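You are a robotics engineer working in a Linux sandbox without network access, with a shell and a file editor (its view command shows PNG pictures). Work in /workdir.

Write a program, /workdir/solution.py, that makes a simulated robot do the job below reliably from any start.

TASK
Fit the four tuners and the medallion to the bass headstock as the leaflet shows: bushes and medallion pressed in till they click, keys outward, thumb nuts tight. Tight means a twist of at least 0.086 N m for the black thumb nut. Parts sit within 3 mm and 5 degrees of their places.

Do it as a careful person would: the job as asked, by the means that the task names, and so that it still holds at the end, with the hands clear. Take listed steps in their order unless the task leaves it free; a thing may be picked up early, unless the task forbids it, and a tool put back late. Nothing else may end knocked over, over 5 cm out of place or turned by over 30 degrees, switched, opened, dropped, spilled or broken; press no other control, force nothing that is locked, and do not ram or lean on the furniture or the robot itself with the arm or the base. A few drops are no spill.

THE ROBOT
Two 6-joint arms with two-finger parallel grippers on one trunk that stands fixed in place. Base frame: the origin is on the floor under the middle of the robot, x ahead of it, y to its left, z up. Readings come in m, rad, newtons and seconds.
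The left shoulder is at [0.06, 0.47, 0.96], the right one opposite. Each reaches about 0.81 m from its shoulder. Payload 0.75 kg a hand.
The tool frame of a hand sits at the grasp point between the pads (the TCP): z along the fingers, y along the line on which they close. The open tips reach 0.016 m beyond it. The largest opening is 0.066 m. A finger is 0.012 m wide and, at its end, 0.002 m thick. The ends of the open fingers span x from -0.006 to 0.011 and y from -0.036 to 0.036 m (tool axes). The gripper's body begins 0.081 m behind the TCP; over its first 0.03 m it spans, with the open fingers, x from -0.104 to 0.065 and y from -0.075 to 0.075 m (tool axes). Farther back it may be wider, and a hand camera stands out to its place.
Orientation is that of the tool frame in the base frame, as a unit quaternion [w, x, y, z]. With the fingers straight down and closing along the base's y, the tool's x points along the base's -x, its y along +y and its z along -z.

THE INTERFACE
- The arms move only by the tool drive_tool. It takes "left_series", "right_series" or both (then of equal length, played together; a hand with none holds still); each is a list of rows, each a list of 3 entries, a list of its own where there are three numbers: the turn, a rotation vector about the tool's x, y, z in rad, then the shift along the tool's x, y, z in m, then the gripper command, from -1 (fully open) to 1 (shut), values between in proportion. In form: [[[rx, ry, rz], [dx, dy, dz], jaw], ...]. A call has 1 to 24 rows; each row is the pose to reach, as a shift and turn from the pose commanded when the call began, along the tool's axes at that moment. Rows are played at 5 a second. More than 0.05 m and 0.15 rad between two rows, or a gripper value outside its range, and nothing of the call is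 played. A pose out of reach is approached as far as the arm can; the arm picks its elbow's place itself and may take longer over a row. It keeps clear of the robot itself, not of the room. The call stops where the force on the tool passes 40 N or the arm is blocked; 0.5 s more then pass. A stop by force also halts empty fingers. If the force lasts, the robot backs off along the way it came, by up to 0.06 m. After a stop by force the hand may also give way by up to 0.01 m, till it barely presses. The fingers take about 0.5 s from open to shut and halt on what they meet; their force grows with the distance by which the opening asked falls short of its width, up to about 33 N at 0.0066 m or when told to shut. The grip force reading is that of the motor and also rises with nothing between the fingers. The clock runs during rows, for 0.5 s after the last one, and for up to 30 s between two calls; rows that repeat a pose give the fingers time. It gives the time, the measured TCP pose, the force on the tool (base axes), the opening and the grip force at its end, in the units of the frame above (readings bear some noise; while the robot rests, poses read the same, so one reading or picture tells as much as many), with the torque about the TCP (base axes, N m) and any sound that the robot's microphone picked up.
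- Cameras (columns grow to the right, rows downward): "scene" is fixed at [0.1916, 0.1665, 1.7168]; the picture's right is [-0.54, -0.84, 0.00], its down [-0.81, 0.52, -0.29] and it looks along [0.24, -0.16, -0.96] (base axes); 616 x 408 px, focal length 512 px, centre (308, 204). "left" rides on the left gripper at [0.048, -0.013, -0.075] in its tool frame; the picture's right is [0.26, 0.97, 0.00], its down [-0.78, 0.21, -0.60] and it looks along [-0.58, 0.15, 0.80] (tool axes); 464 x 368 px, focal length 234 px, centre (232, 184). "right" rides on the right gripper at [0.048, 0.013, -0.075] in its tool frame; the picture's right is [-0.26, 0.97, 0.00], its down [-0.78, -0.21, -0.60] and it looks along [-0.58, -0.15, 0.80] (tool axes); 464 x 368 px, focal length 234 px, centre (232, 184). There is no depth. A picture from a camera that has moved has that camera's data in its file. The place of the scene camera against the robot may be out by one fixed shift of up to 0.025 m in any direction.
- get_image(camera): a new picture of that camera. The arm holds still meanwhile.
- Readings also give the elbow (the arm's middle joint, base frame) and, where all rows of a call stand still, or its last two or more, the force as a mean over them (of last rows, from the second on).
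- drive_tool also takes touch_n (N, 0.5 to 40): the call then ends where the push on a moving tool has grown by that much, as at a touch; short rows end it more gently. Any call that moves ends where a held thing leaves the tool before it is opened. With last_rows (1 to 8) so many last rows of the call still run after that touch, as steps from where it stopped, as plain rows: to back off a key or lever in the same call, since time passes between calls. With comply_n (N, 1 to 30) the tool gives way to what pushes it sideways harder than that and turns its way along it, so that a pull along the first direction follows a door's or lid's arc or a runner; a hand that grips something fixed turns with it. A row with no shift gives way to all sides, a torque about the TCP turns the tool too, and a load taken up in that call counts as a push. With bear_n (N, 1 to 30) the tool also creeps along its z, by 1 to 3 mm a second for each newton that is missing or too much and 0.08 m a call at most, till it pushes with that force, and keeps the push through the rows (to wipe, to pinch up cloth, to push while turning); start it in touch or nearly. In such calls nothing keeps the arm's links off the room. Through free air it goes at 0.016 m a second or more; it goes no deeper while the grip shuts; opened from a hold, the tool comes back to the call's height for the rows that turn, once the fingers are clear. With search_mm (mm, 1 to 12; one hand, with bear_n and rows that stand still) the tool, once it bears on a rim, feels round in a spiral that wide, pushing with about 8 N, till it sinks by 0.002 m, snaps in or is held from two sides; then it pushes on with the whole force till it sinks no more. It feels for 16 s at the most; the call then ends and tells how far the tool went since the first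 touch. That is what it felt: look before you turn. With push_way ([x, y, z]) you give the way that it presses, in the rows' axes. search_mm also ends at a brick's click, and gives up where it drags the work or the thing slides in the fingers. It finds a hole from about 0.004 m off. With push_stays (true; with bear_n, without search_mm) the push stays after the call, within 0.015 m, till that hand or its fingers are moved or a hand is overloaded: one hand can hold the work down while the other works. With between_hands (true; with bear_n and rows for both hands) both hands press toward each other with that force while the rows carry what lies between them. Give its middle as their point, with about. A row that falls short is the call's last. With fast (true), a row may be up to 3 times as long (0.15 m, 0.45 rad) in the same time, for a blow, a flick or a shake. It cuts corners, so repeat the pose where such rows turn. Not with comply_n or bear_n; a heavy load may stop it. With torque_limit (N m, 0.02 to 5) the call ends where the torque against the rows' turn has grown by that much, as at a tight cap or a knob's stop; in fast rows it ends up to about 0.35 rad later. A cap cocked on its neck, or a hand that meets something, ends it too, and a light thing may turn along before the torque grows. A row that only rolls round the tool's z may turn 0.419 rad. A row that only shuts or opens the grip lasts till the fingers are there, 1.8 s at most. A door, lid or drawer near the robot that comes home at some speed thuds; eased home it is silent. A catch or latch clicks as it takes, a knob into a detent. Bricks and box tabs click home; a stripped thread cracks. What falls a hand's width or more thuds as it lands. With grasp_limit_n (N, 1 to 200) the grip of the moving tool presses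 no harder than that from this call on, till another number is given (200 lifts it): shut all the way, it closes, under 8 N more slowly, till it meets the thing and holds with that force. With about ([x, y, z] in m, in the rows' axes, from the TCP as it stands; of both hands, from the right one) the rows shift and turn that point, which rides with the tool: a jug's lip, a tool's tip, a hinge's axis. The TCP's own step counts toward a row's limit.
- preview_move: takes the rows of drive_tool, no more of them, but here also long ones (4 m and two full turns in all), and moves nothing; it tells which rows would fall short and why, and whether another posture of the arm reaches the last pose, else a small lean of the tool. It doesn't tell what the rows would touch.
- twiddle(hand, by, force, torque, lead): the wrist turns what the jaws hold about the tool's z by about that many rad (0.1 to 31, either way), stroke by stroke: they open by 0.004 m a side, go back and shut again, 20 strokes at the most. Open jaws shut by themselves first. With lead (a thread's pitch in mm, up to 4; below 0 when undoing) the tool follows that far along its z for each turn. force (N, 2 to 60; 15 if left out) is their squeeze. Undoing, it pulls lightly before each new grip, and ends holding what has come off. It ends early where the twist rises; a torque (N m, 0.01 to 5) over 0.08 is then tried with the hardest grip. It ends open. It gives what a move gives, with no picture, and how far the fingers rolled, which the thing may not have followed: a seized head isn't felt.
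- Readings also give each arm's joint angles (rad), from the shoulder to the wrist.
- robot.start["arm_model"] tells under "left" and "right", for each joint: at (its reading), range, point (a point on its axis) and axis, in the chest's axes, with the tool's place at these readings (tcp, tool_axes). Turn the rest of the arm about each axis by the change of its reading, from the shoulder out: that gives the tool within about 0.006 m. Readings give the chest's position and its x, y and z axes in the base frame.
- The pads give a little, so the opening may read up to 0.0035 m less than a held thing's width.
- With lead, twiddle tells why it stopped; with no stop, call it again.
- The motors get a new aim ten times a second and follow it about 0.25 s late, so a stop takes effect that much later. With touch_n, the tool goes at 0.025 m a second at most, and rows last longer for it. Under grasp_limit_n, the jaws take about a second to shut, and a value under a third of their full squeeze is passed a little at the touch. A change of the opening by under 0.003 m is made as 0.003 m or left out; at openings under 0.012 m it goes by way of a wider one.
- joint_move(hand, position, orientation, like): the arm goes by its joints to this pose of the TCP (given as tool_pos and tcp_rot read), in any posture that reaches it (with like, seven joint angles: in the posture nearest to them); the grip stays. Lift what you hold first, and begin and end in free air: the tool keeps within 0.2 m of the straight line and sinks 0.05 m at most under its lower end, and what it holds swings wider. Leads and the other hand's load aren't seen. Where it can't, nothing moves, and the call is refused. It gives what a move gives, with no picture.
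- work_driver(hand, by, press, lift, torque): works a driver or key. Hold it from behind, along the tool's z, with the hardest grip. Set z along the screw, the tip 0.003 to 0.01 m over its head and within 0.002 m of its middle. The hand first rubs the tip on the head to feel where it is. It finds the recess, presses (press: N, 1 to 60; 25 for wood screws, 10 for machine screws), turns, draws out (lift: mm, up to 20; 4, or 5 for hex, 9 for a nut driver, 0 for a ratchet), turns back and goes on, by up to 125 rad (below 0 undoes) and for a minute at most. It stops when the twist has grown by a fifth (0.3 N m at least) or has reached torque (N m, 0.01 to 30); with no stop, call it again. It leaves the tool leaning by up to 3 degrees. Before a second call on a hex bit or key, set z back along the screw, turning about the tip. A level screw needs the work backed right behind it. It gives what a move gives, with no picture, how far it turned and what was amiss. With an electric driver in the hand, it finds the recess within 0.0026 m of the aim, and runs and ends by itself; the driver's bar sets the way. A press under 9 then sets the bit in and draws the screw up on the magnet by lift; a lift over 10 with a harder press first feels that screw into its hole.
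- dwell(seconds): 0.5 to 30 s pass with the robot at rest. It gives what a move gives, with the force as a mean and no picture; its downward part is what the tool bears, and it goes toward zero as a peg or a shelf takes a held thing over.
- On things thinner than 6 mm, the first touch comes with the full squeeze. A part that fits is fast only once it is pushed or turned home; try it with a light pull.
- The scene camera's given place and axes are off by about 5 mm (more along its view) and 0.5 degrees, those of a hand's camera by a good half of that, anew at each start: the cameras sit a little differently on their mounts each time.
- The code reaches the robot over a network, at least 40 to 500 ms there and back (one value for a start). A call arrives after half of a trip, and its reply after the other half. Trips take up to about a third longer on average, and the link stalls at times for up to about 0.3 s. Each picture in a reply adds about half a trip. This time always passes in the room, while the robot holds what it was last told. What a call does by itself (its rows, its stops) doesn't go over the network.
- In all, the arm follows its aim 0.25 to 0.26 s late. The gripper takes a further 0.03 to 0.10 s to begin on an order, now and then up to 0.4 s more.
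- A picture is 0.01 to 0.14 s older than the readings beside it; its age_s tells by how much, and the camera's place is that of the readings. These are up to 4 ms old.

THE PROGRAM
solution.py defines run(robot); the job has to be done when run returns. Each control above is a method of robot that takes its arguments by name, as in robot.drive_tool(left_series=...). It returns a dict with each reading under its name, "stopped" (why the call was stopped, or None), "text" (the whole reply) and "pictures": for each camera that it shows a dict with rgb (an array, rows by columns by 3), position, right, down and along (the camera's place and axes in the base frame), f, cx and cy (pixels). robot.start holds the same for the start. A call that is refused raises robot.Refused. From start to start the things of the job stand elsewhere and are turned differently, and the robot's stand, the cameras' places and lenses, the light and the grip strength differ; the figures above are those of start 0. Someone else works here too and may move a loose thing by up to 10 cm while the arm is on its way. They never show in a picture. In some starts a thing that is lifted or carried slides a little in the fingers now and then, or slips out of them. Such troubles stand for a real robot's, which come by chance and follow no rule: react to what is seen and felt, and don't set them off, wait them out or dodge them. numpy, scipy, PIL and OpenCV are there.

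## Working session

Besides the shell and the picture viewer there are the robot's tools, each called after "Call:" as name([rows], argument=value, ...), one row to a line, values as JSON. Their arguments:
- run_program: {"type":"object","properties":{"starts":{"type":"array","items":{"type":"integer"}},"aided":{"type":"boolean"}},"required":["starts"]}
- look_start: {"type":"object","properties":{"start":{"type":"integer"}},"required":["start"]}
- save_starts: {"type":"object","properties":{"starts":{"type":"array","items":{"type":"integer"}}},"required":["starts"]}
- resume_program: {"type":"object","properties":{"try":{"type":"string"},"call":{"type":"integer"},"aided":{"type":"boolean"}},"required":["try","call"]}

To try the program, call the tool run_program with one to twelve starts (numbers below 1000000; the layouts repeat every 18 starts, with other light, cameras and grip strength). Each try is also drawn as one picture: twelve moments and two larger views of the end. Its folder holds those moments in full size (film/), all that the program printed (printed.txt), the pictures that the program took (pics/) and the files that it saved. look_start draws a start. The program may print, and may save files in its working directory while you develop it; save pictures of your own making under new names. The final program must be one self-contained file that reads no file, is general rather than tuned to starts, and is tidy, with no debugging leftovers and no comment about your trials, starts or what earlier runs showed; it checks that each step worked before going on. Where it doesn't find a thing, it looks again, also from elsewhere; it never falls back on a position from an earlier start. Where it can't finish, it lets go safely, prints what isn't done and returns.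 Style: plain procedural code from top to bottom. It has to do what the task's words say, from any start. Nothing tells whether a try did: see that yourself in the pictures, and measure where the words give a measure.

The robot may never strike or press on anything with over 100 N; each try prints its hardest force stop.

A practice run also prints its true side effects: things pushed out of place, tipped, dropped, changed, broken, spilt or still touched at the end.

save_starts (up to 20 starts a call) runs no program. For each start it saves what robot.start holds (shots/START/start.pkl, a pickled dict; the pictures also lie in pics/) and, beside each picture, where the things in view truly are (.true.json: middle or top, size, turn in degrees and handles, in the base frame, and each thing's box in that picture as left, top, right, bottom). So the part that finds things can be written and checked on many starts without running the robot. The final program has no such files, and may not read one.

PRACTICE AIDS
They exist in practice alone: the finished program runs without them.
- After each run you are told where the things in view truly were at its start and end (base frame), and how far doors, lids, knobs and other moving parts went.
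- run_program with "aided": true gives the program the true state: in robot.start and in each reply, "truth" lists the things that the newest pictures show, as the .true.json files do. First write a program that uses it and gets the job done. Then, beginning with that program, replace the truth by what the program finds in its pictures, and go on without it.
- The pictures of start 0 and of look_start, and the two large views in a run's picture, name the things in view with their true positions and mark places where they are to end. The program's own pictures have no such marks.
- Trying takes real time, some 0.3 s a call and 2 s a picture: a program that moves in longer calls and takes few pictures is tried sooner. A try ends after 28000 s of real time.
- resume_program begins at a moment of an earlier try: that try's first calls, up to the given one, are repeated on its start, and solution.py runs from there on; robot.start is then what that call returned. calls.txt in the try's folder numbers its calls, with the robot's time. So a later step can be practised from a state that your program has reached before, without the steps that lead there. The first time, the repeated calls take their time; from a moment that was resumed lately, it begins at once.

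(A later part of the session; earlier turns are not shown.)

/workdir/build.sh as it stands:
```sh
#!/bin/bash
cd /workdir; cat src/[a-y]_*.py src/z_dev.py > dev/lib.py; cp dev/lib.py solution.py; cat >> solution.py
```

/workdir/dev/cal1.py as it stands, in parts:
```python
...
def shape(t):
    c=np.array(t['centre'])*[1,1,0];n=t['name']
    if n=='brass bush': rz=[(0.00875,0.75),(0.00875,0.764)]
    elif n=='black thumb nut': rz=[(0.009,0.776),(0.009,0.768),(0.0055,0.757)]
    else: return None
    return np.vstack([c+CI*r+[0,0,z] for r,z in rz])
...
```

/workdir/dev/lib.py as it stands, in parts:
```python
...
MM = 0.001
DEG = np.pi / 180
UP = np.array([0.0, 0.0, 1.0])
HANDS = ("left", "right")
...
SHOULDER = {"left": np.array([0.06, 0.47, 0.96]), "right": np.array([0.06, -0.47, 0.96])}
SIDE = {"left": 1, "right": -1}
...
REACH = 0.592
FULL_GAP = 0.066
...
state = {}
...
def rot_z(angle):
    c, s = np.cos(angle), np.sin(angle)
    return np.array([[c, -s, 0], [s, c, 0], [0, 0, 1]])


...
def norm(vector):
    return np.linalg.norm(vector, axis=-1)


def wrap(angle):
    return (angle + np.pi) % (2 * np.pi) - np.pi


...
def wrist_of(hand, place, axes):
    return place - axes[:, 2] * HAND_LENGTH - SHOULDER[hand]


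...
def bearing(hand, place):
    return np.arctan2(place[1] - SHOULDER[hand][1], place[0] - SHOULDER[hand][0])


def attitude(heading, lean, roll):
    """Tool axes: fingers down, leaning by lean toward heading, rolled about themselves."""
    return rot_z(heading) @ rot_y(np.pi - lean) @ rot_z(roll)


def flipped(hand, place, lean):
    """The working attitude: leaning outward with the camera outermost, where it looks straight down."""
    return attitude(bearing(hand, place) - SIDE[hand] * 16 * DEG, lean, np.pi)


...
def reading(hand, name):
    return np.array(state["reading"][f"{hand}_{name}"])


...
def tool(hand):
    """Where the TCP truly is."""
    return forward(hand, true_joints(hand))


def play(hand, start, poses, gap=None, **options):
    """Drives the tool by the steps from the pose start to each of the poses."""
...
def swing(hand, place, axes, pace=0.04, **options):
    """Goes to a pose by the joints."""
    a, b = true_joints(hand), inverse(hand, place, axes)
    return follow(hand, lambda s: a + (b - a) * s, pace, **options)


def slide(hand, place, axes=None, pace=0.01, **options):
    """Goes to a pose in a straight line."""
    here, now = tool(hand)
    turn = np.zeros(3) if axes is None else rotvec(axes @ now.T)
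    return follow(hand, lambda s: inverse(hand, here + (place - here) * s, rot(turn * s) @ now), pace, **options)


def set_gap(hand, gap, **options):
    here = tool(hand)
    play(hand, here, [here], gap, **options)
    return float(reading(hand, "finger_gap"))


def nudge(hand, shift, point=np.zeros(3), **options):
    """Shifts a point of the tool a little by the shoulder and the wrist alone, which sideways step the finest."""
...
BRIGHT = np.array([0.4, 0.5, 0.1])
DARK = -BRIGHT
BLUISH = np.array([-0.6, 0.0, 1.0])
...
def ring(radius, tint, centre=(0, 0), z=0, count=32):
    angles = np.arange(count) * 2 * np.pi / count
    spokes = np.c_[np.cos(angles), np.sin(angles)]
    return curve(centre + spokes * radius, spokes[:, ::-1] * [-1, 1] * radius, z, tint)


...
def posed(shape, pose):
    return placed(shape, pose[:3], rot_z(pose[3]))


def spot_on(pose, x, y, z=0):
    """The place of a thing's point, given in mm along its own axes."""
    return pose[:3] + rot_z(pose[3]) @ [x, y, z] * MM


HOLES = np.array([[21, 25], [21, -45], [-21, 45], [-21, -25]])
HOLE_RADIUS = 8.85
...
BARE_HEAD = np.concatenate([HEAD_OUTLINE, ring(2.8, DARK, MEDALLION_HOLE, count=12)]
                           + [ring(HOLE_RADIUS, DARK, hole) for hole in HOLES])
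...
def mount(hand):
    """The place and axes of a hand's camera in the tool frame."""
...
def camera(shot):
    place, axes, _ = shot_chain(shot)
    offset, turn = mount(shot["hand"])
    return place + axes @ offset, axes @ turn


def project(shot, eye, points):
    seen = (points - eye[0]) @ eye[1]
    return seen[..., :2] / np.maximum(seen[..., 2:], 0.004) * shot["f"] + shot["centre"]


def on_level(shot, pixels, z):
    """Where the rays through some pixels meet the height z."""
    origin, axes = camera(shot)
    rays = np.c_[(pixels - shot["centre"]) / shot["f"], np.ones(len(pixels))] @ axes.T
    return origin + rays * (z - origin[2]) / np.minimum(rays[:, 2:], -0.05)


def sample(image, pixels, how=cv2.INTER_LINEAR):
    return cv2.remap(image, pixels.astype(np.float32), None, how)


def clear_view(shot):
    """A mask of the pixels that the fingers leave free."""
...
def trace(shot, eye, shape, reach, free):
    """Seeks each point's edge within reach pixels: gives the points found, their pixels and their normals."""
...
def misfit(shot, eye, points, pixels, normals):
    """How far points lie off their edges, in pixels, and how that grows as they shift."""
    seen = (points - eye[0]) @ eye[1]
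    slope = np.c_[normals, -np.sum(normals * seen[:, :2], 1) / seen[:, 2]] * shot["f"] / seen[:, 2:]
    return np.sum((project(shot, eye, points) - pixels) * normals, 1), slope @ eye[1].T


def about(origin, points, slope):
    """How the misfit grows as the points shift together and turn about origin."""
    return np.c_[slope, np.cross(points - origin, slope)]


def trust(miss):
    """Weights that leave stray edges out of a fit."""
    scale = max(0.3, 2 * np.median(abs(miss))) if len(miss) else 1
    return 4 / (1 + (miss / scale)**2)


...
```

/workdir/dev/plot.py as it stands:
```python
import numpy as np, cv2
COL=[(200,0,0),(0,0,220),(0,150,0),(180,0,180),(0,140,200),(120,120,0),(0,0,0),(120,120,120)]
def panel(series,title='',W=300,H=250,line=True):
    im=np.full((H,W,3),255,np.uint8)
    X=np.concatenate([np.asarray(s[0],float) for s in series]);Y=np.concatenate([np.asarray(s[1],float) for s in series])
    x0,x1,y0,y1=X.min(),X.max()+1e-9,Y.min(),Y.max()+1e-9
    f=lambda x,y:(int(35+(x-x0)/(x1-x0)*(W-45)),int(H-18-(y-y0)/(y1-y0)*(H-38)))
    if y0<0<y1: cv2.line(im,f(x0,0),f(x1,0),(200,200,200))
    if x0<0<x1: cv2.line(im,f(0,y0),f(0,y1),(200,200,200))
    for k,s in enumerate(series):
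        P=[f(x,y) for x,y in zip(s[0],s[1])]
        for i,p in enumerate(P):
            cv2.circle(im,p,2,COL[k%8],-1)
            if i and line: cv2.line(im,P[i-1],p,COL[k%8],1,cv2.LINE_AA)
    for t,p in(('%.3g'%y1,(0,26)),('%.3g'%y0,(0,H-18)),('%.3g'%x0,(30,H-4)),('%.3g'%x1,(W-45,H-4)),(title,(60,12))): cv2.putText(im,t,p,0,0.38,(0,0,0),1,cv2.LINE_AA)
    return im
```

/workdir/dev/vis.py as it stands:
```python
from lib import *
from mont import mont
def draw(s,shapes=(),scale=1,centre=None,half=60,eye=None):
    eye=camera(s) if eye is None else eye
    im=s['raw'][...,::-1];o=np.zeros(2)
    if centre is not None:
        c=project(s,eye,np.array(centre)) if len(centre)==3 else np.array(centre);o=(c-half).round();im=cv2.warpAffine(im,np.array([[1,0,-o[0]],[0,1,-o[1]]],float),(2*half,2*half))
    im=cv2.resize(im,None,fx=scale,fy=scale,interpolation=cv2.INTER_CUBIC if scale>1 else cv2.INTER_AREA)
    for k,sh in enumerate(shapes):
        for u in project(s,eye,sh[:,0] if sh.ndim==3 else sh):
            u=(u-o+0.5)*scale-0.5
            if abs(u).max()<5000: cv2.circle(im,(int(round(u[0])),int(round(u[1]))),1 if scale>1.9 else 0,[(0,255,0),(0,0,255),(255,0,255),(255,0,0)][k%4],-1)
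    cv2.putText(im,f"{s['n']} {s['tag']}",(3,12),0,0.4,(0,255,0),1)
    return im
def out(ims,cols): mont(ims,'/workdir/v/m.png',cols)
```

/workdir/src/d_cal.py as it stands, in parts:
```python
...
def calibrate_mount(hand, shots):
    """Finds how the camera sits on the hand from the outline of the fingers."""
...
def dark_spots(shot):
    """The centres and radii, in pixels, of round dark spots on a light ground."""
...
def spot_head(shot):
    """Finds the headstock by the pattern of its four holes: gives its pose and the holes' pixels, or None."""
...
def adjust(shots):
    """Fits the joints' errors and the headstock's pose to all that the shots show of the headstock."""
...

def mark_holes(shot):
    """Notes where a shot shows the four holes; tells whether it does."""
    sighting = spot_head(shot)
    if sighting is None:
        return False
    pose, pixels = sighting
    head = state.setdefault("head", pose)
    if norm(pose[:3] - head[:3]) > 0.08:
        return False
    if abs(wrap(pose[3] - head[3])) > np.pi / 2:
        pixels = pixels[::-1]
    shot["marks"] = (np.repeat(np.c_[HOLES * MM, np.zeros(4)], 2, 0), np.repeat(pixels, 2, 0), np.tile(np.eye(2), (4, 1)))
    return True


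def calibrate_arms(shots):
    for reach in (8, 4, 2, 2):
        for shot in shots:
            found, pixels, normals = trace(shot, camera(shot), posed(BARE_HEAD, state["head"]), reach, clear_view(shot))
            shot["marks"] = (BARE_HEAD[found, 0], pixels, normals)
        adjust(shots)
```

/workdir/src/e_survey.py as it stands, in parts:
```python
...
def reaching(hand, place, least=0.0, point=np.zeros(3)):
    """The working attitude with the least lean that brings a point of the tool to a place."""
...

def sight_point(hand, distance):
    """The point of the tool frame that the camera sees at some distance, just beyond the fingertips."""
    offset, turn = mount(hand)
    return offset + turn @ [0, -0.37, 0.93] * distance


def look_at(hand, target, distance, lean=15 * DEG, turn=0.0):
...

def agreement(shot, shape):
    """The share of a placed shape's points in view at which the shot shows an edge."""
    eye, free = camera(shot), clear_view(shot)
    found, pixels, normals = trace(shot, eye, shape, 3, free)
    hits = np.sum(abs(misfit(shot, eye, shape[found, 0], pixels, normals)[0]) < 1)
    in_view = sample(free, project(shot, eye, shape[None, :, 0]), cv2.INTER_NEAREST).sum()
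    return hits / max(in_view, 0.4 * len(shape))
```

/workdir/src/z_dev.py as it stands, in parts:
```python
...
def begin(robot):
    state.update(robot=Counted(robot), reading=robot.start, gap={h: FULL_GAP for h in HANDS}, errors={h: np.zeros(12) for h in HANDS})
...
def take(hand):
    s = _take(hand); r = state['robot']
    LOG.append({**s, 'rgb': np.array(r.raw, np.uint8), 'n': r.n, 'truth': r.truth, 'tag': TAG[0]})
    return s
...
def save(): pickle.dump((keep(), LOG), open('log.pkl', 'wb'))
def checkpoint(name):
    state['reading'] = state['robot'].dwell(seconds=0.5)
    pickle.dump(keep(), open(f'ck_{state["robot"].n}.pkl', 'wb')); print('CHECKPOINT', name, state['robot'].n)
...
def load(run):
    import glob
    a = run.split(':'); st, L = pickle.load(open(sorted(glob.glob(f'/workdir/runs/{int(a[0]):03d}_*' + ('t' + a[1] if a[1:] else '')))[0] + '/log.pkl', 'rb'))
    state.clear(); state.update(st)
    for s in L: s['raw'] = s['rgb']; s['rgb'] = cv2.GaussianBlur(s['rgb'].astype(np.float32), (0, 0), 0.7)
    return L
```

View /workdir/v/m.png

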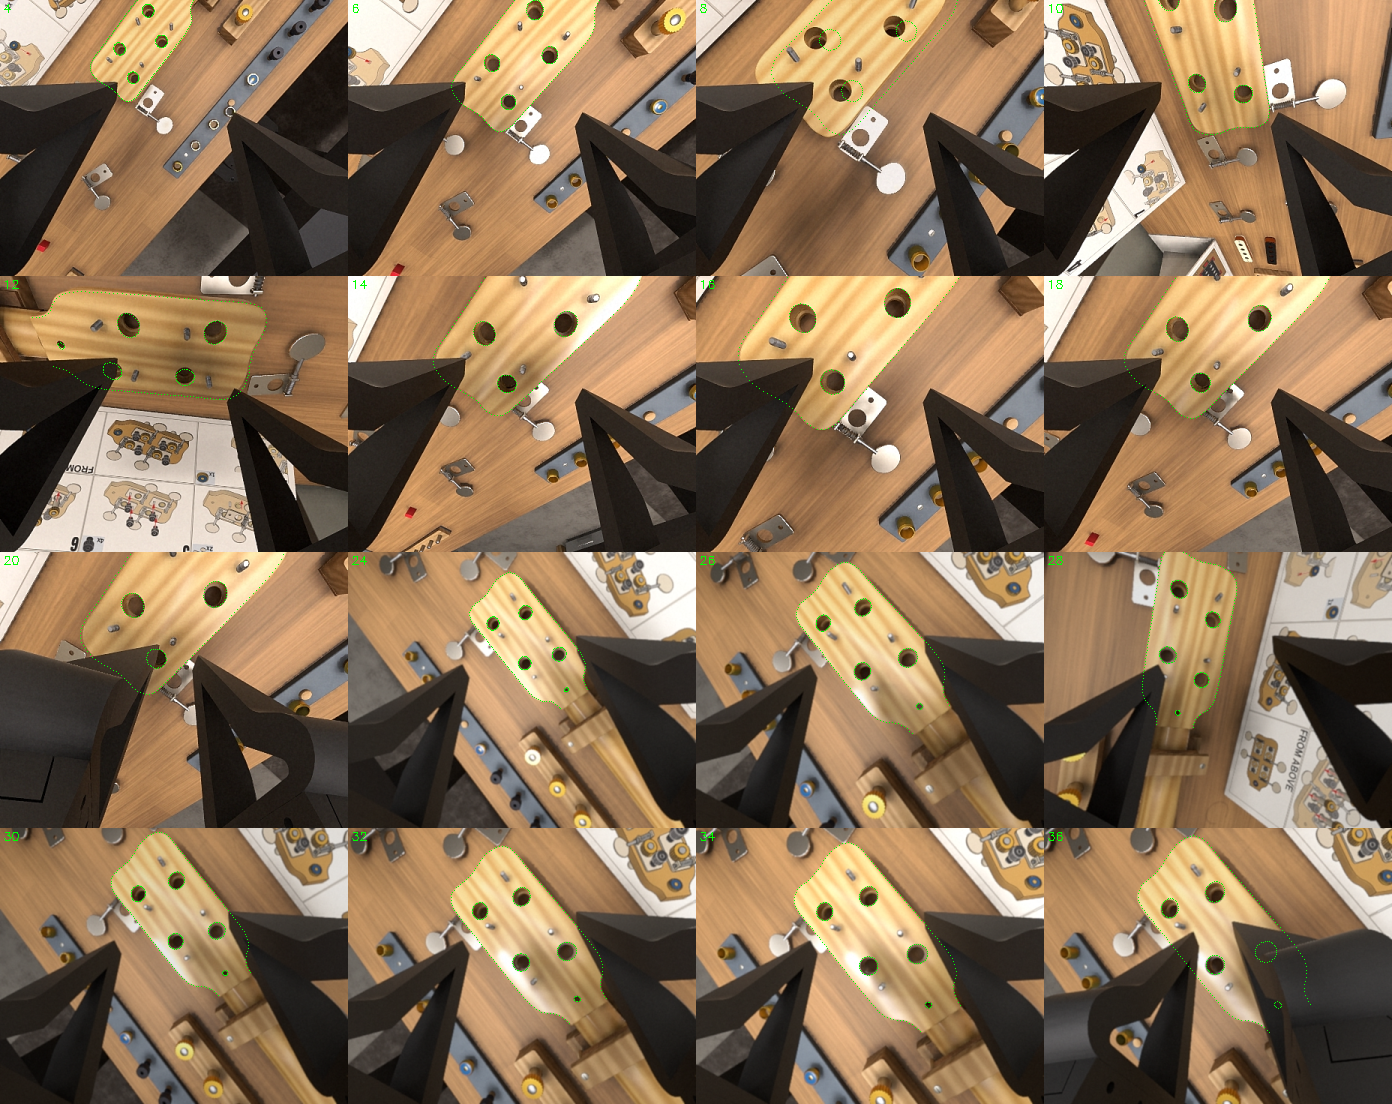

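```bash
cd /workdir/dev; python3 - <<'E'
from vis import *
ims=[]
for st in (0,1,2,4,8):
    L=load(f'10:{st}');S=[s for s in L if s['tag'] in('bush','med','nut','post')]
    ims+=[draw(s,[],2,(232,92),48) for s in [S[i] for i in(0,3,4,5,6,7,8)]]
out(ims,7)
E
```

```text
(no output)
```

View /workdir/v/m.png

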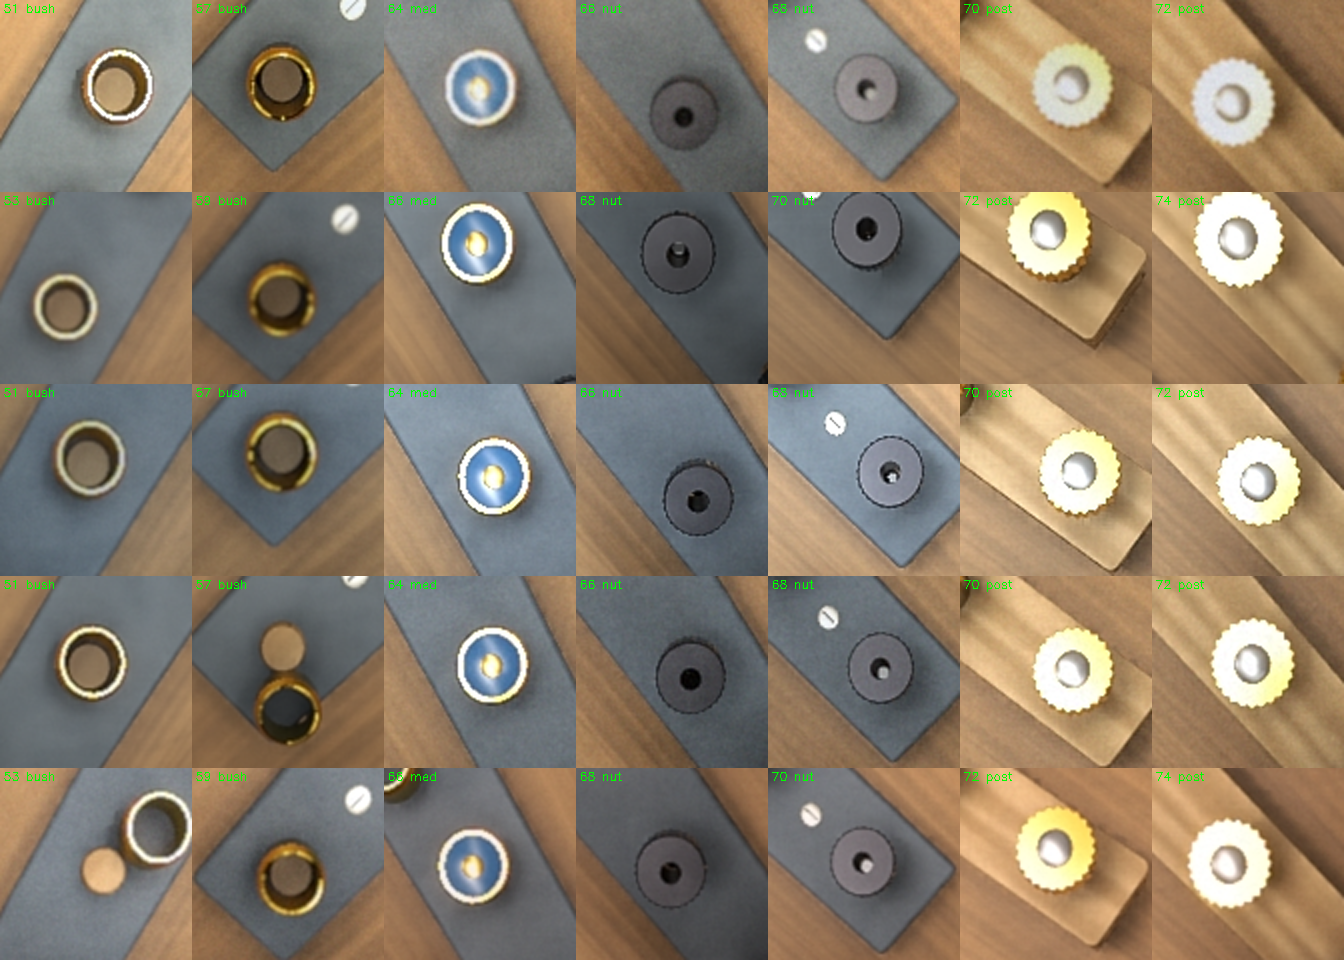

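```bash
cd /workdir/src; python3 - <<'E'
s=open('d_cal.py').read()
a=s.index('def mark_holes');b=s.index('def calibrate_arms')
s=s[:a]+'''def match_holes(shot):
    """Pairs the holes, where they are expected but for a common shift, with dark spots."""
    spots, eye = dark_spots(shot), camera(shot)
    places = np.array([spot_on(state["head"], *hole) for hole in HOLES])
    expected = project(shot, eye, places)
    radii = HOLE_RADIUS * MM * shot["f"] / ((places - eye[0]) @ eye[1][:, 2])
    shifts = spots[:, :2] - expected[:, None]
    alike = (abs(spots[:, 2] / radii[:, None] - 1.03) < 0.3) & (norm(shifts) < 50)
    pairings = [np.argwhere(alike & (norm(shifts - shift) < 0.8 * radii[:, None])) for shift in shifts[alike]]
    pairs = max(pairings, key=len, default=np.zeros((0, 2), int))
    return pairs[:, 0], spots[pairs[:, 1], :2]


def mark_holes(shot):
    """Notes where a shot shows the headstock's holes; tells whether it does."""
    sighting = spot_head(shot)
    if sighting and norm(sighting[0][:3] - state.setdefault("head", sighting[0])[:3]) < 0.08:
        pose, pixels = sighting
        holes = np.arange(4)[::1 if abs(wrap(pose[3] - state["head"][3])) < np.pi / 2 else -1]
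    elif "head" in state:
        holes, pixels = match_holes(shot)
    else:
        return False
    marks = np.c_[HOLES * MM, np.zeros(4)][holes]
    shot["marks"] = (np.repeat(marks, 2, 0), np.repeat(pixels, 2, 0), np.tile(np.eye(2), (len(holes), 1)))
    return len(holes) >= 3


'''+s[b:]
open('d_cal.py','w').write(s)
s=open('e_survey.py').read()
a=s.index('def sight_point');b=s.index('def agreement')
s=s[:a]+'''def look_at(hand, target, distance, lean=25 * DEG, turn=0.0, column=0.0):
    """Takes a shot in which target lies just beyond the fingertips."""
    offset, view = mount(hand)
    point = offset + view @ [column, -0.37, 0.93] * distance
    for extra in np.arange(0, 40 * DEG, DEG):
        axes = flipped(hand, target, lean + extra) @ rot_z(SIDE[hand] * turn)
        place = target - axes @ point
        axes = flipped(hand, place, lean + extra) @ rot_z(SIDE[hand] * turn)
        if norm(wrist_of(hand, target - axes @ point, axes)) <= REACH:
            break
    swing(hand, target - axes @ point, axes, rest=1)
    return take(hand)


def park(hand):
    """Moves a hand up and aside, out of the other's way."""
    place = SHOULDER[hand] + [0.34, -0.14 * SIDE[hand], 0.02]
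    swing(hand, place, flipped(hand, place, 10 * DEG), rest=1)


SEARCH_PLACES = [(0.46, 0.08, 0.98), (0.46, 0.0, 0.95), (0.42, -0.08, 0.98), (0.46, 0.24, 0.97), (0.32, 0.1, 0.97)]
HEAD_VIEWS = [(0.23, 22, 0, 0), (0.2, 40, 0, 0), (0.19, 25, 0, 0.4), (0.19, 25, 0, -0.4), (0.19, 10, 60, 0),
              (0.17, 0, 0, 0), (0.15, 28, 0, 0), (0.15, 12, 0, 0)]


def find_headstock():
    """Finds the headstock and calibrates both arms on it; tells whether that worked."""
    for hand in HANDS:
        park(hand)
    shots = []
    for hand in HANDS:
        for x, y, z in SEARCH_PLACES:
            place = np.array([x, y * SIDE[hand], z])
            swing(hand, place, reaching(hand, place, 28 * DEG), rest=1)
            own = [take(hand)]
            calibrate_mount(hand, own)
            if mark_holes(own[0]):
                break
        else:
            return False
        shots += own
        for distance, lean, turn, column in HEAD_VIEWS:
            adjust(shots)
            own.append(look_at(hand, state["head"][:3], distance, lean * DEG, turn * DEG, column))
            if mark_holes(own[-1]):
                shots.append(own[-1])
        set_gap(hand, 22 * MM)
        calibrate_mount(hand, own[::-1] + [take(hand)])
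        set_gap(hand, FULL_GAP)
        park(hand)
    adjust(shots)
    head = state["head"]
    fits = [sum(agreement(shot, posed(BARE_HEAD, head + [0, 0, 0, turn])) for shot in shots) for turn in (0, np.pi)]
    head[3] = wrap(head[3] + np.pi * np.argmax(fits))
    calibrate_arms(shots)
    state["shots"] = shots
    return True


'''+s[b:]+'''

def edge_directions(image):
    """How clearly each pixel lies on an edge, as a complex number at twice the angle of the edge's normal."""
    slope = (cv2.Sobel(image, -1, 1, 0) + 1j * cv2.Sobel(image, -1, 0, 1)) / 8
    return np.sum(slope**2, 2) / (np.sum(abs(slope)**2, 2) + 60)


def sweep(shot, shape, centre, radius, turns=(0.0,), count=1):
    """The poses near centre, and at its height, at which a shape best matches a shot's edges, with their scores."""
    eye = camera(shot)
    pitch = max(0.5 * MM, 0.8 * norm(centre - eye[0]) / shot["f"])
    size = norm(shape[:, 0, :2]).max()
    half = int((radius + size) / pitch) + 6
    grid = centre + np.dstack([*np.meshgrid(*[np.arange(-half, half + 1)] * 2), np.zeros((2 * half + 1,) * 2)]) * pitch
    pixels = project(shot, eye, grid)
    edges = edge_directions(sample(shot["rgb"], pixels, cv2.INTER_CUBIC))
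    edges *= cv2.erode(sample(clear_view(shot), pixels, cv2.INTER_NEAREST), np.ones((3, 3)))
    best, best_turn = np.full(edges.shape, -1.0), np.zeros(edges.shape)
    for turn in turns:
        model = posed(shape, np.r_[centre, turn])
        cells = ((on_level(shot, project(shot, eye, model[:, 0]), centre[2]) - centre)[:, :2] / pitch).round().astype(int)
        span = abs(cells).max()
        stencil = np.zeros((2 * span + 1,) * 2, np.complex64)
        np.add.at(stencil, (cells[:, 1] + span, cells[:, 0] + span), (model[:, 1, :2] @ [1, 1j])**2 / len(model))
        score = cv2.filter2D(edges.real, -1, stencil.real) + cv2.filter2D(edges.imag, -1, stencil.imag)
        best_turn[score > best] = turn
        best = np.maximum(best, score)
    best[norm(grid - centre) > radius] = -1
    found = []
    for _ in range(count):
        cell = np.unravel_index(best.argmax(), best.shape)
        found.append((np.r_[grid[cell], best_turn[cell]], best[cell]))
        best[norm(grid - grid[cell]) < min(size, 0.02)] = -1
    return found


def refine(shots, shape, pose, doubt=(3 * MM, 3 * MM, 0.3 * MM, 5 * DEG), reaches=(3, 2, 1.5)):
    """Fits a thing's pose to its edges in some shots, starting from a pose that is about right."""
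    guess, pose, doubt = pose, pose.copy(), np.array(doubt)**-2.0
    views = [(shot, camera(shot), shot.get("free", clear_view(shot))) for shot in shots]
    for reach in reaches:
        matrix, pull, model = np.diag(doubt), doubt * (pose - guess), posed(shape, pose)
        for shot, eye, free in views:
            found, pixels, normals = trace(shot, eye, model, reach, free)
            miss, slope = misfit(shot, eye, model[found, 0], pixels, normals)
            rows = about(pose[:3], model[found, 0], slope)[:, [0, 1, 2, 5]]
            matrix += rows.T * trust(miss) @ rows
            pull += rows.T * trust(miss) @ miss
        pose -= np.linalg.solve(matrix, pull)
    return pose
'''
open('e_survey.py','w').write(s)
E
cd ..; ./build.sh </dev/null; cd dev; cat > t2.py <<'E'
from vis import *
from plot import panel
SH={'bush':np.r_[ring(7.0,DARK),ring(8.6,-BLUISH)],'nut':np.r_[ring(2.7,DARK,count=16),ring(8.75,DARK)],'post':np.r_[ring(4.8,DARK,count=20),ring(10.8,BRIGHT,count=37)],'med':np.r_[ring(7.7,DARK),ring(9.4,BRIGHT),ring(2.7,BRIGHT,count=12)]}
NM={'brass bush':('bush',.764),'black thumb nut':('nut',.776),'geared string post':('post',.792),'round blue medallion':('med',.761)}
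prof={k:[] for k in SH}
for st in (0,1,2,4,8):
    L=load(f'10:{st}');H=state['head'];T={}
    for s in L:
        for t in s['truth'] or []:
            if t['name'] in NM: T[t['name'],tuple(np.round(t['centre'],2))]=t
    print('start',st)
    for (n,_),t in sorted(T.items()):
        k,z=NM[n];p=np.r_[H[:3]+rot_z(H[3])@(np.r_[t['centre'][:2],z]-[.5325,.064,.784]),0]
        S=[s for s in L if s['tag'] and s['hand']==('left' if k=='bush' else 'right') and sample(clear_view(s),project(s,camera(s),posed(SH[k],p)[None,:,0]),0).all()]
        if len(S)<2: continue
        A=np.zeros((3,3));b=np.zeros(3);sc=[];R=[]
        for s in S:
            q,c=sweep(s,SH[k],p[:3],0.012)[0];q=refine([s],SH[k],q);C=camera(s)[0];d=(q[:3]-C)/norm(q[:3]-C);P=np.eye(3)-np.outer(d,d);A+=P;b+=P@C;sc.append(c);R.append((P,C))
            if norm(q[:3]-C)<0.145 and d[2]<-0.97:
                a=np.arange(64)*np.pi/32;r=np.arange(0,14,.2);g=q[:3]+r[:,None,None]*MM*np.c_[np.cos(a),np.sin(a),0*a];prof[k].append((r,(sample(s['rgb'],project(s,camera(s),g),cv2.INTER_CUBIC)@BRIGHT).mean(1)))
        x=np.linalg.solve(A,b)
        if st in(0,2): print('  ',k,t['centre'][1],(x-p[:3])*1e3,'res %.2f'%max(norm(P@(x-C))*1e3 for P,C in R),np.array(sc))
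        else: print(k,((x-p[:3])*1e3).round(1),end=' ')
out([panel(v,k,W=650,H=250) for k,v in prof.items()],2)
E
python3 t2.py
```

```text
start 0
   nut -0.22 [ 4.78 -1.21 -0.12] res 2.06 [0.79 0.76 0.67 0.63 0.76]
   nut -0.17 [ 4.39 -1.    0.15] res 2.67 [0.65 0.73 0.74 0.6  0.73 0.83 0.79]
   nut -0.12 [ 4.16 -1.21  0.75] res 2.45 [0.8  0.43 0.67 0.75 0.83]
   nut -0.07 [ 3.66 -0.86  1.11] res 2.33 [0.84 0.61 0.66 0.83]
   bush 0.067 [-0.21 -3.08 -3.67] res 1.50 [0.84 0.9  0.85 0.91]
   bush 0.03 [-0.37 -3.96 -3.91] res 1.79 [0.85 0.93 0.94]
   bush 0.18 [-1.22 -1.81 -3.67] res 3.20 [0.89 0.86 0.79 0.64 0.89 0.74]
   bush 0.113 [-0.94 -1.79 -3.16] res 3.25 [0.81 0.93 0.77 0.96 0.94]
   post -0.231 [ 6.49 -1.6  -0.29] res 0.08 [0.84 0.8 ]
   post -0.177 [ 5.53 -1.29  0.9 ] res 1.68 [0.78 0.76 0.8 ]
   med -0.02 [ 2.77 -1.18  1.27] res 1.67 [0.78 0.92 0.88]
start 1
nut [-1.2  2.5  0.6] nut [-0.9  2.9  1.1] nut [-0.5  2.9  1.6] nut [-0.3  2.3  1.7] bush [-0.7 -0.1 -2.1] bush [-0.6  0.6 -2.9] bush [-0.9  0.5 -4. ] bush [-1.3  0.2 -3.9] post [-0.3  2.3  0.6] start 2
   nut -0.22 [ 0.55  0.03 -0.7 ] res 0.83 [0.77 0.84 0.88 0.76 0.85]
   nut -0.17 [ 0.23  0.19 -0.36] res 0.63 [0.78 0.83 0.84 0.75 0.86 0.89]
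   nut -0.12 [ 0.17 -0.15 -0.27] res 0.54 [0.87 0.8  0.8  0.81 0.88]
   nut -0.07 [ 0.12 -0.04 -0.26] res 0.76 [0.9  0.75 0.8  0.89]
   bush 0.115 [-0.48  0.64 -0.66] res 0.46 [0.89 0.79 0.89 0.71 0.92]
   bush 0.03 [-0.04  0.82 -1.32] res 0.23 [0.82 0.87 0.94]
   bush 0.08 [-0.3   0.41 -0.31] res 0.27 [0.86 0.88 0.82 0.95]
   bush 0.18 [-0.4   0.52 -1.88] res 1.33 [0.86 0.81 0.88 0.89 0.86 0.8 ]
   post -0.231 [ 0.15  0.02 -0.14] res 0.07 [0.85 0.76]
   post -0.177 [ 0.17 -0.09 -0.34] res 0.08 [0.81 0.76]
   med -0.02 [ 0.01 -0.16  1.34] res 0.84 [0.85 0.89 0.92]
start 4
nut [ 7.1 -3.6  0.5] nut [ 6.5 -3.3  0.6] nut [ 6.  -3.5  1.1] nut [ 5.5 -3.3  1. ] bush [-1.7 -1.2 -3.3] bush [-0.9 -1.9 -4.6] bush [-0.5 -3.3 -2.1] bush [-1.9 -1.6 -3.9] post [ 7.7 -4.2  6. ] post [ 7.8 -2.9  0.2] start 8
nut [ 0.1  0.8 -0.4] nut [0.1 1.2 0.3] nut [0.  1.  0.3] nut [0.  1.1 0.2] bush [-0.2  1.6  0.5] bush [-0.5  1.  -1.7] bush [ 0.2  1.6 -0.9] bush [-0.1  1.1 -1.7] post [ 0.3  1.  -0.2] post [0.1 1.1 0.1] 
```

View /workdir/v/m.png

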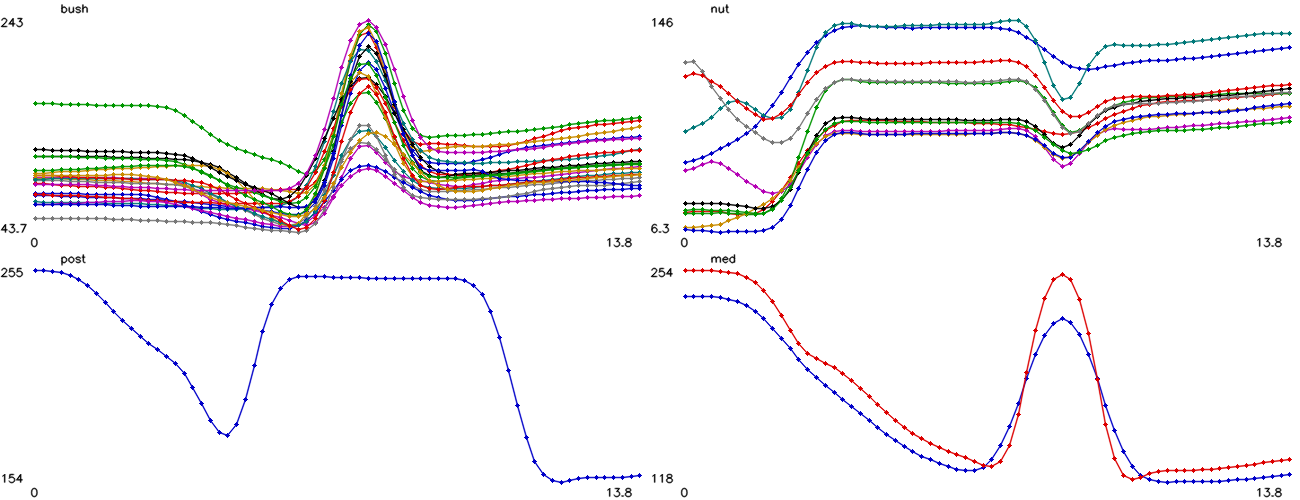

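```bash
cd /workdir/src; cat > f_skill.py <<'E'


# ---------------------------------------------------------------- handling

TIP = np.array([3.5, 0, 15.8]) * MM
TOPS = {"bush": -20 * MM, "nut": -8 * MM, "post": 8 * MM, "medallion": -22 * MM}
SHAPES = {"bush": np.r_[ring(7.0, DARK), ring(8.3, BRIGHT)],
          "nut": np.r_[ring(2.65, DARK, count=20), ring(8.2, BRIGHT)],
          "post": np.r_[ring(5.05, DARK, count=20), ring(10.9, BRIGHT, count=37)],
          "medallion": np.r_[ring(7.8, DARK), ring(9.4, BRIGHT)]}


def where(hand, point):
    place, axes = tool(hand)
    return place + axes @ point


def bring(hand, point, place, axes=None, within=1 * MM, height=1 * MM, tries=8):
    """Brings a point of the tool to a place from above, correcting by the readings."""
    for _ in range(tries):
        here, now = tool(hand)
        miss = place - here - now @ point
        if norm(miss[:2]) < within and abs(miss[2]) < height:
            return True
        aim = now if axes is None else axes
        short = np.clip(-miss[2] * 0.15, 0, 4 * MM) * UP
        slide(hand, place + short - aim @ point, aim, pace=0.008)
    return False
E
cat >> z_dev.py <<'E'
def show(t, h, point=None, ref=None):
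    p = where(h, TIP if point is None else point); A = rot_z(bearing(h, p)); r = state['reading']
    print(state['robot'].n, t, ((p - ref) @ A * 1e3).round(1), 'F', (reading(h, 'wrist_force') @ A).round(1), 'gap', reading(h, 'finger_gap'), reading(h, 'finger_force'), r['stopped'] or '', extra())
def extra():
    return ' | '.join(l for l in state['reading']['text'].split('\n') if not l.startswith(('time', 'left_', 'right_', 'chest', 'left joints', 'right joints')))
def truth(name, near):
    T = [t for t in state['robot'].truth or [] if name in t['name']]
    if T:
        t = min(T, key=lambda t: norm(t['centre'] - near[:3])); print('   truth', t['centre'], 'tilt', t['tilt'], 'yaw', t['yaw'], t['foot_top_z'])
def observer(h='right'):
    p = np.array([0.47, -0.06, 0.87]) if h == 'right' else np.array([0.44, 0.17, 0.86])
    R = attitude(bearing(h, p) + SIDE[h] * -0.15, 22 * DEG, 0); swing(h, p + [-0.05, 0.08 * SIDE[h], 0.1], R); swing(h, p, R)
E
cd ..; ./build.sh <<'E'
def run(robot):
    begin(robot)
    try:
        ok=find_headstock();S=state['shots'];H=state['head']
        print(ok,(H*1e3).round(1),np.array([np.median(abs(s['miss'])) for s in S]))
        checkpoint('cal')
        h='left';sh=SHAPES['bush']
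        hole=spot_on(H,*HOLES[2]);lean=8*DEG
        p=spot_on(H,-171.5,116,-20)
        s=look_at(h,p,0.125,lean);q,c=sweep(s,sh,p,0.03)[0];q=refine([s],sh,q);print('bush',(q[:3]-p)*1e3,c)
        p=q[:3];R=flipped(h,p,lean);set_gap(h,0.032)
        bring(h,TIP,p+UP*0.008,R,2*MM,3*MM);show('above',h,ref=p);s=take(h);q=refine([s],sh,sweep(s,sh,p,0.005)[0][0]);print('bush',(q[:3]-p)*1e3);p=q[:3]
        bring(h,TIP,p-UP*0.006,R);show('at',h,ref=p);take(h)
        set_gap(h,0);show('shut',h,ref=p);take(h);truth('bush',p)
        P,A=tool(h);pt=A.T@(p-P);pt[1]=0;foot=pt-A.T@UP*0.014
        slide(h,P+UP*0.07);show('up',h,ref=p);take(h);truth('bush',where(h,pt))
        observer()
        R=flipped(h,hole,lean);swing(h,hole+UP*0.045-R@foot,R)
        bring(h,foot,hole+UP*0.004,R,0.7*MM,2*MM);show('over',h,foot,hole);s=take(h);truth('bush',hole);take('right')
        H2=refine([s],BARE_HEAD,H,(MM,MM,MM,.3*DEG));print('head',(H2-H)*1e3);hole=spot_on(H2,*HOLES[2])
        bring(h,foot,hole+UP*0.001,R,0.5*MM,1*MM);show('over',h,foot,hole)
        state.update(foot=foot,hole=hole);checkpoint('over')
        for k in range(10):
            nudge(h,(hole-where(h,foot))*[.7,.7,0]-UP*0.002,foot);show('down',h,foot,hole)
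        take(h);truth('bush',hole);take('right')
        t=tool(h);play(h,t,[t]*5,bear_n=8,search_mm=3,push_way=list(t[1].T@-UP));show('search',h,foot,hole)
        take(h);truth('bush',hole);take('right');checkpoint('in')
        set_gap(h,0.026);slide(h,tool(h)[0]+UP*0.04);show('up',h,foot,hole);take(h);truth('bush',hole);take('right')
    finally: save()
E
```

```text
(no output)
```

Call:
run_program(starts=[0], aided=true)

```text
start 0: the program crashed; ended at 20 s after 12 calls; force stops 0; side effects: none; picture: runs/011_start0/film.png
truly, at the start (base frame, m): tuner plate middle [0.455, 0.162, 0.746], turned -78.0 degrees; geared string post middle [0.441, -0.069, 0.769], turned -90.0 degrees; tuner plate middle [0.424, 0.283, 0.746], turned -104.0 degrees; geared string post middle [0.441, -0.123, 0.769], turned -90.0 degrees; tuner plate middle [0.574, 0.18, 0.746], turned -75.0 degrees; geared string post middle [0.441, -0.177, 0.769], turned -90.0 degrees; tuner plate middle [0.565, 0.317, 0.746], turned -90.0 degrees; geared string post middle [0.441, -0.231, 0.769], turned -90.0 degrees; brass bush middle [0.361, 0.18, 0.757], turned -90.0 degrees; black thumb nut middle [0.361, -0.07, 0.766], turned -90.0 degrees; brass bush middle [0.371, 0.113, 0.757], turned -92.0 degrees; black thumb nut middle [0.361, -0.12, 0.766], turned -90.0 degrees; brass bush middle [0.35, 0.067, 0.757], turned -94.0 degrees; black thumb nut middle [0.361, -0.17, 0.766], turned -90.0 degrees; brass bush middle [0.361, 0.03, 0.757], turned -90.0 degrees; black thumb nut middle [0.361, -0.22, 0.766], turned -90.0 degrees
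truly, at the end (base frame, m): tuner plate middle [0.455, 0.162, 0.746], turned -78.0 degrees; geared string post middle [0.441, -0.069, 0.769], turned -90.0 degrees; tuner plate middle [0.424, 0.283, 0.746], turned -104.0 degrees; geared string post middle [0.441, -0.123, 0.769], turned -90.0 degrees; tuner plate middle [0.574, 0.18, 0.746], turned -75.0 degrees; geared string post middle [0.441, -0.177, 0.769], turned -90.0 degrees; tuner plate middle [0.565, 0.317, 0.746], turned -90.0 degrees; geared string post middle [0.441, -0.231, 0.769], turned -90.0 degrees; brass bush middle [0.361, 0.18, 0.757], turned -90.0 degrees; black thumb nut middle [0.361, -0.07, 0.766], turned -90.0 degrees; brass bush middle [0.371, 0.113, 0.757], turned -92.0 degrees; black thumb nut middle [0.361, -0.12, 0.766], turned -90.0 degrees; brass bush middle [0.35, 0.067, 0.757], turned -94.0 degrees; black thumb nut middle [0.361, -0.17, 0.766], turned -90.0 degrees; brass bush middle [0.361, 0.03, 0.757], turned -90.0 degrees; black thumb nut middle [0.361, -0.22, 0.766], turned -90.0 degrees
Traceback (most recent call last):
  File "solution.py", line 704, in run
    ok=find_headstock();S=state['shots'];H=state['head']
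                          ~~~~~^^^^^^^^^
KeyError: 'shots'
```

```bash
cd /workdir/dev; python3 - <<'E'
from vis import *
L=load('11')
print(state['errors'])
ims=[]
for s in L:
    im=draw(s,[],1)
    for x,y,r in dark_spots(s): cv2.circle(im,(int(x),int(y)),int(r+2),(0,0,255))
    print(spot_head(s));ims.append(im)
out(ims[:3],3)
E
```

```text
{'left': array([ 0.,  0.,  0.,  0.,  0.,  0., -0., -0., -0., -0., -0.,  0.]), 'right': array([0., 0., 0., 0., 0., 0., 0., 0., 0., 0., 0., 0.])}
None
None
None
None
None
```

View /workdir/v/m.png

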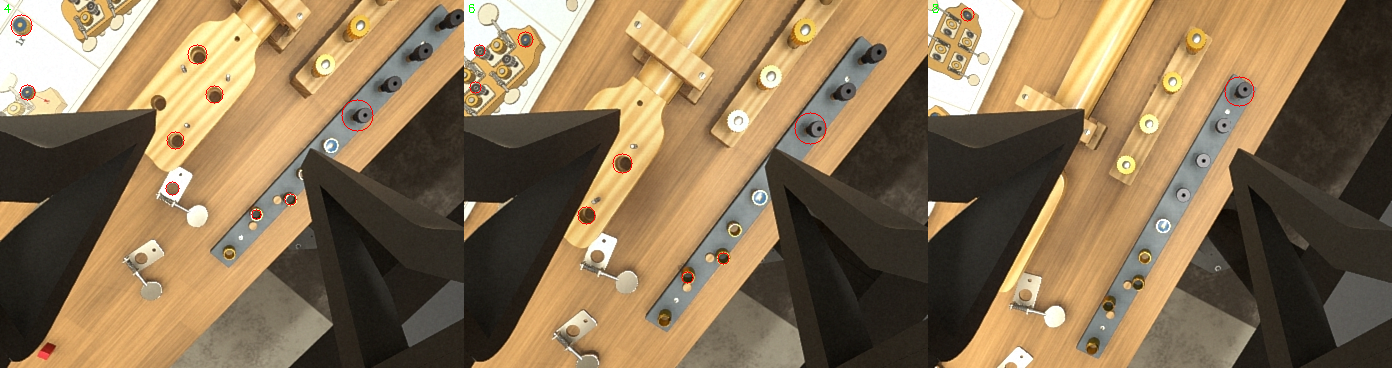

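```bash
cd /workdir; sed -n '/^def run/,$p' solution.py > dev/x_bush.py; cd src; python3 - <<'E'
s=open('e_survey.py').read()
s=s.replace('''SEARCH_PLACES = [(0.46, 0.08, 0.98), (0.46, 0.0, 0.95), (0.42, -0.08, 0.98), (0.46, 0.24, 0.97), (0.32, 0.1, 0.97)]''',
'''SEARCH_PLACES = [(x, y, 0.99) for x in (0.48, 0.43, 0.52, 0.35) for y in (0.12, 0.17, 0.07, 0.24, 0.0, -0.08)]''')
s=s.replace('''            place = np.array([x, y * SIDE[hand], z])
            swing(hand, place, reaching(hand, place, 28 * DEG), rest=1)
            own = [take(hand)]
''','''            if shots:
                own = [look_at(hand, state["head"][:3], 0.24, x, 0, y - 0.12)]
            else:
                swing(hand, np.array([x, y, z]), reaching(hand, np.array([x, y, z]), 28 * DEG), rest=1)
                own = [take(hand)]
''')
open('e_survey.py','w').write(s)
E
cd ..; ./build.sh < dev/x_bush.py
```

```text
(no output)
```

Call:
run_program(starts=[0], aided=true)

```text
start 0: the program ran to its end; ended at 113 s after 93 calls; force stops 0; side effects: none; picture: runs/012_start0/film.png
truly, at the start (base frame, m): tuner plate middle [0.455, 0.162, 0.746], turned -78.0 degrees; geared string post middle [0.441, -0.069, 0.769], turned -90.0 degrees; tuner plate middle [0.424, 0.283, 0.746], turned -104.0 degrees; geared string post middle [0.441, -0.123, 0.769], turned -90.0 degrees; tuner plate middle [0.574, 0.18, 0.746], turned -75.0 degrees; geared string post middle [0.441, -0.177, 0.769], turned -90.0 degrees; tuner plate middle [0.565, 0.317, 0.746], turned -90.0 degrees; geared string post middle [0.441, -0.231, 0.769], turned -90.0 degrees; brass bush middle [0.361, 0.18, 0.757], turned -90.0 degrees; black thumb nut middle [0.361, -0.07, 0.766], turned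 -90.0 degrees; brass bush middle [0.371, 0.113, 0.757], turned -92.0 degrees; black thumb nut middle [0.361, -0.12, 0.766], turned -90.0 degrees; brass bush middle [0.35, 0.067, 0.757], turned -94.0 degrees; black thumb nut middle [0.361, -0.17, 0.766], turned -90.0 degrees; brass bush middle [0.361, 0.03, 0.757], turned -90.0 degrees; black thumb nut middle [0.361, -0.22, 0.766], turned -90.0 degrees
truly, at the end (base frame, m): tuner plate middle [0.455, 0.162, 0.746], turned -78.0 degrees; geared string post middle [0.441, -0.069, 0.769], turned -90.0 degrees; tuner plate middle [0.424, 0.283, 0.746], turned -104.0 degrees; geared string post middle [0.441, -0.123, 0.769], turned -90.0 degrees; tuner plate middle [0.574, 0.18, 0.746], turned -75.0 degrees; geared string post middle [0.441, -0.177, 0.769], turned -90.0 degrees; tuner plate middle [0.565, 0.317, 0.746], turned -90.0 degrees; geared string post middle [0.441, -0.231, 0.769], turned -90.0 degrees; brass bush middle [0.512, 0.108, 0.781], turned -93.0 degrees; black thumb nut middle [0.361, -0.07, 0.766], turned -90.0 degrees; brass bush middle [0.371, 0.113, 0.757], turned -92.0 degrees; black thumb nut middle [0.361, -0.12, 0.766], turned -90.0 degrees; brass bush middle [0.35, 0.067, 0.757], turned -94.0 degrees; black thumb nut middle [0.361, -0.17, 0.766], turned -90.0 degrees; brass bush middle [0.361, 0.03, 0.757], turned -90.0 degrees; black thumb nut middle [0.361, -0.22, 0.766], turned -90.0 degrees
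True [532.2  61.6 782.4 -13.1] [0.18 0.12 0.14 0.1  0.16 0.16 0.13 0.19 0.15 0.34 0.29 0.2  0.24 0.16 0.16 0.15 0.18]
CHECKPOINT cal 47
bush [-1.04 -0.5  -0.17] 0.8358505964279175
54 above [-0.4 -0.2  5.8] F [ 5.7 -0.2 -2. ] gap 0.032 0.1  
bush [ 0.99 -0.84  1.64]
57 at [-0.9 -0.3 -5.7] F [-2.4 -1.3  2.6] gap 0.032 0.0  
59 shut [-1.2  0.1 -6.3] F [-5.9 -0.5  2.5] gap 0.0163 33.6  
   truth [0.361, 0.18, 0.757] tilt 0 yaw -91.0 [0.75, 0.764]
61 up [-5.6 -0.2 52.5] F [-1.  -0.5 -3.7] gap 0.0163 32.9  
   truth [0.358, 0.182, 0.815] tilt 4 yaw -92.0 [0.808, 0.823]
68 over [-0.3 -0.2  3.5] F [ 4.1 -0.   2.4] gap 0.0162 32.9  
   truth [0.511, 0.109, 0.793] tilt 6 yaw -88.0 [0.785, 0.801]
head [-0.28 -0.31 -0.78 -2.95]
72 over [ 0.  -0.   1.3] F [0.1 0.6 2.3] gap 0.0162 32.8  
CHECKPOINT over 73
74 down [0.2 0.3 0.1] F [ 1.5 -0.9  2.2] gap 0.0162 33.2  
75 down [ 0.5  0.4 -2.2] F [ 2.6 -0.7  2.8] gap 0.0162 33.1  
76 down [-0.  -0.2 -4.9] F [ 3.8 -0.4  1.4] gap 0.0162 32.6  
77 down [ 0.2 -0.2 -5.1] F [6.3 0.5 7.4] gap 0.0162 32.3  
78 down [ 0.2 -0.2 -5.3] F [-12.   -1.1   8.6] gap 0.0162 32.9  
79 down [ 0.2 -0.4 -5.6] F [-3.2  0.1  9.4] gap 0.0162 32.8  
80 down [ 0.3 -0.3 -5.8] F [-13.1  -1.3  11.7] gap 0.0162 32.8  
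81 down [ 0.5 -0.4 -7.1] F [-10.9  -0.   11.4] gap 0.0162 33.2  
82 down [ 0.7 -0.4 -7.2] F [-5.3  0.8 14.6] gap 0.0162 32.4  
83 down [ 1.2 -0.  -7.2] F [-7.2 -0.  16.2] gap 0.0162 32.1  
   truth [0.512, 0.108, 0.782] tilt 4 yaw -88.0 [0.775, 0.79]
86 search [ 1.5  0.  -7.3] F [-12.6  -1.7  10.4] gap 0.0162 33.0  the left tool went since the first touch: [0.0007, -0.0004, 0.0]
   truth [0.513, 0.108, 0.782] tilt 1 yaw -90.0 [0.775, 0.789]
CHECKPOINT in 89
91 up [-8.4  6.9  3.3] F [ 0.2  0.  -3.8] gap 0.0262 0.1  
   truth [0.512, 0.108, 0.781] tilt 0 yaw -93.0 [0.774, 0.788]
```

```bash
cd /workdir/dev; cat > v.py <<'E'
from vis import *
L=load(sys.argv[1]);a=sys.argv[2:]
sc=float(a[0]);cols=int(a[1]);half=int(a[2]);sel=a[3:]
S=[s for x in sel for s in L if int(x.split('-')[0])<=s['n']<=int(x.split('-')[-1])]
def cen(s):
    if half==0: return None
    if 'focus' in s: return s['focus']
    if abs(s['q'][5])<0.6 and s['gap']>0.06 and 'hole' in state: return state['hole'][:3]
    return (232,max(half,125))
out([draw(s,[],sc,cen(s),half) for s in S],cols)
E
python3 v.py 12 2 4 80 55-100
```

```text
(no output)
```

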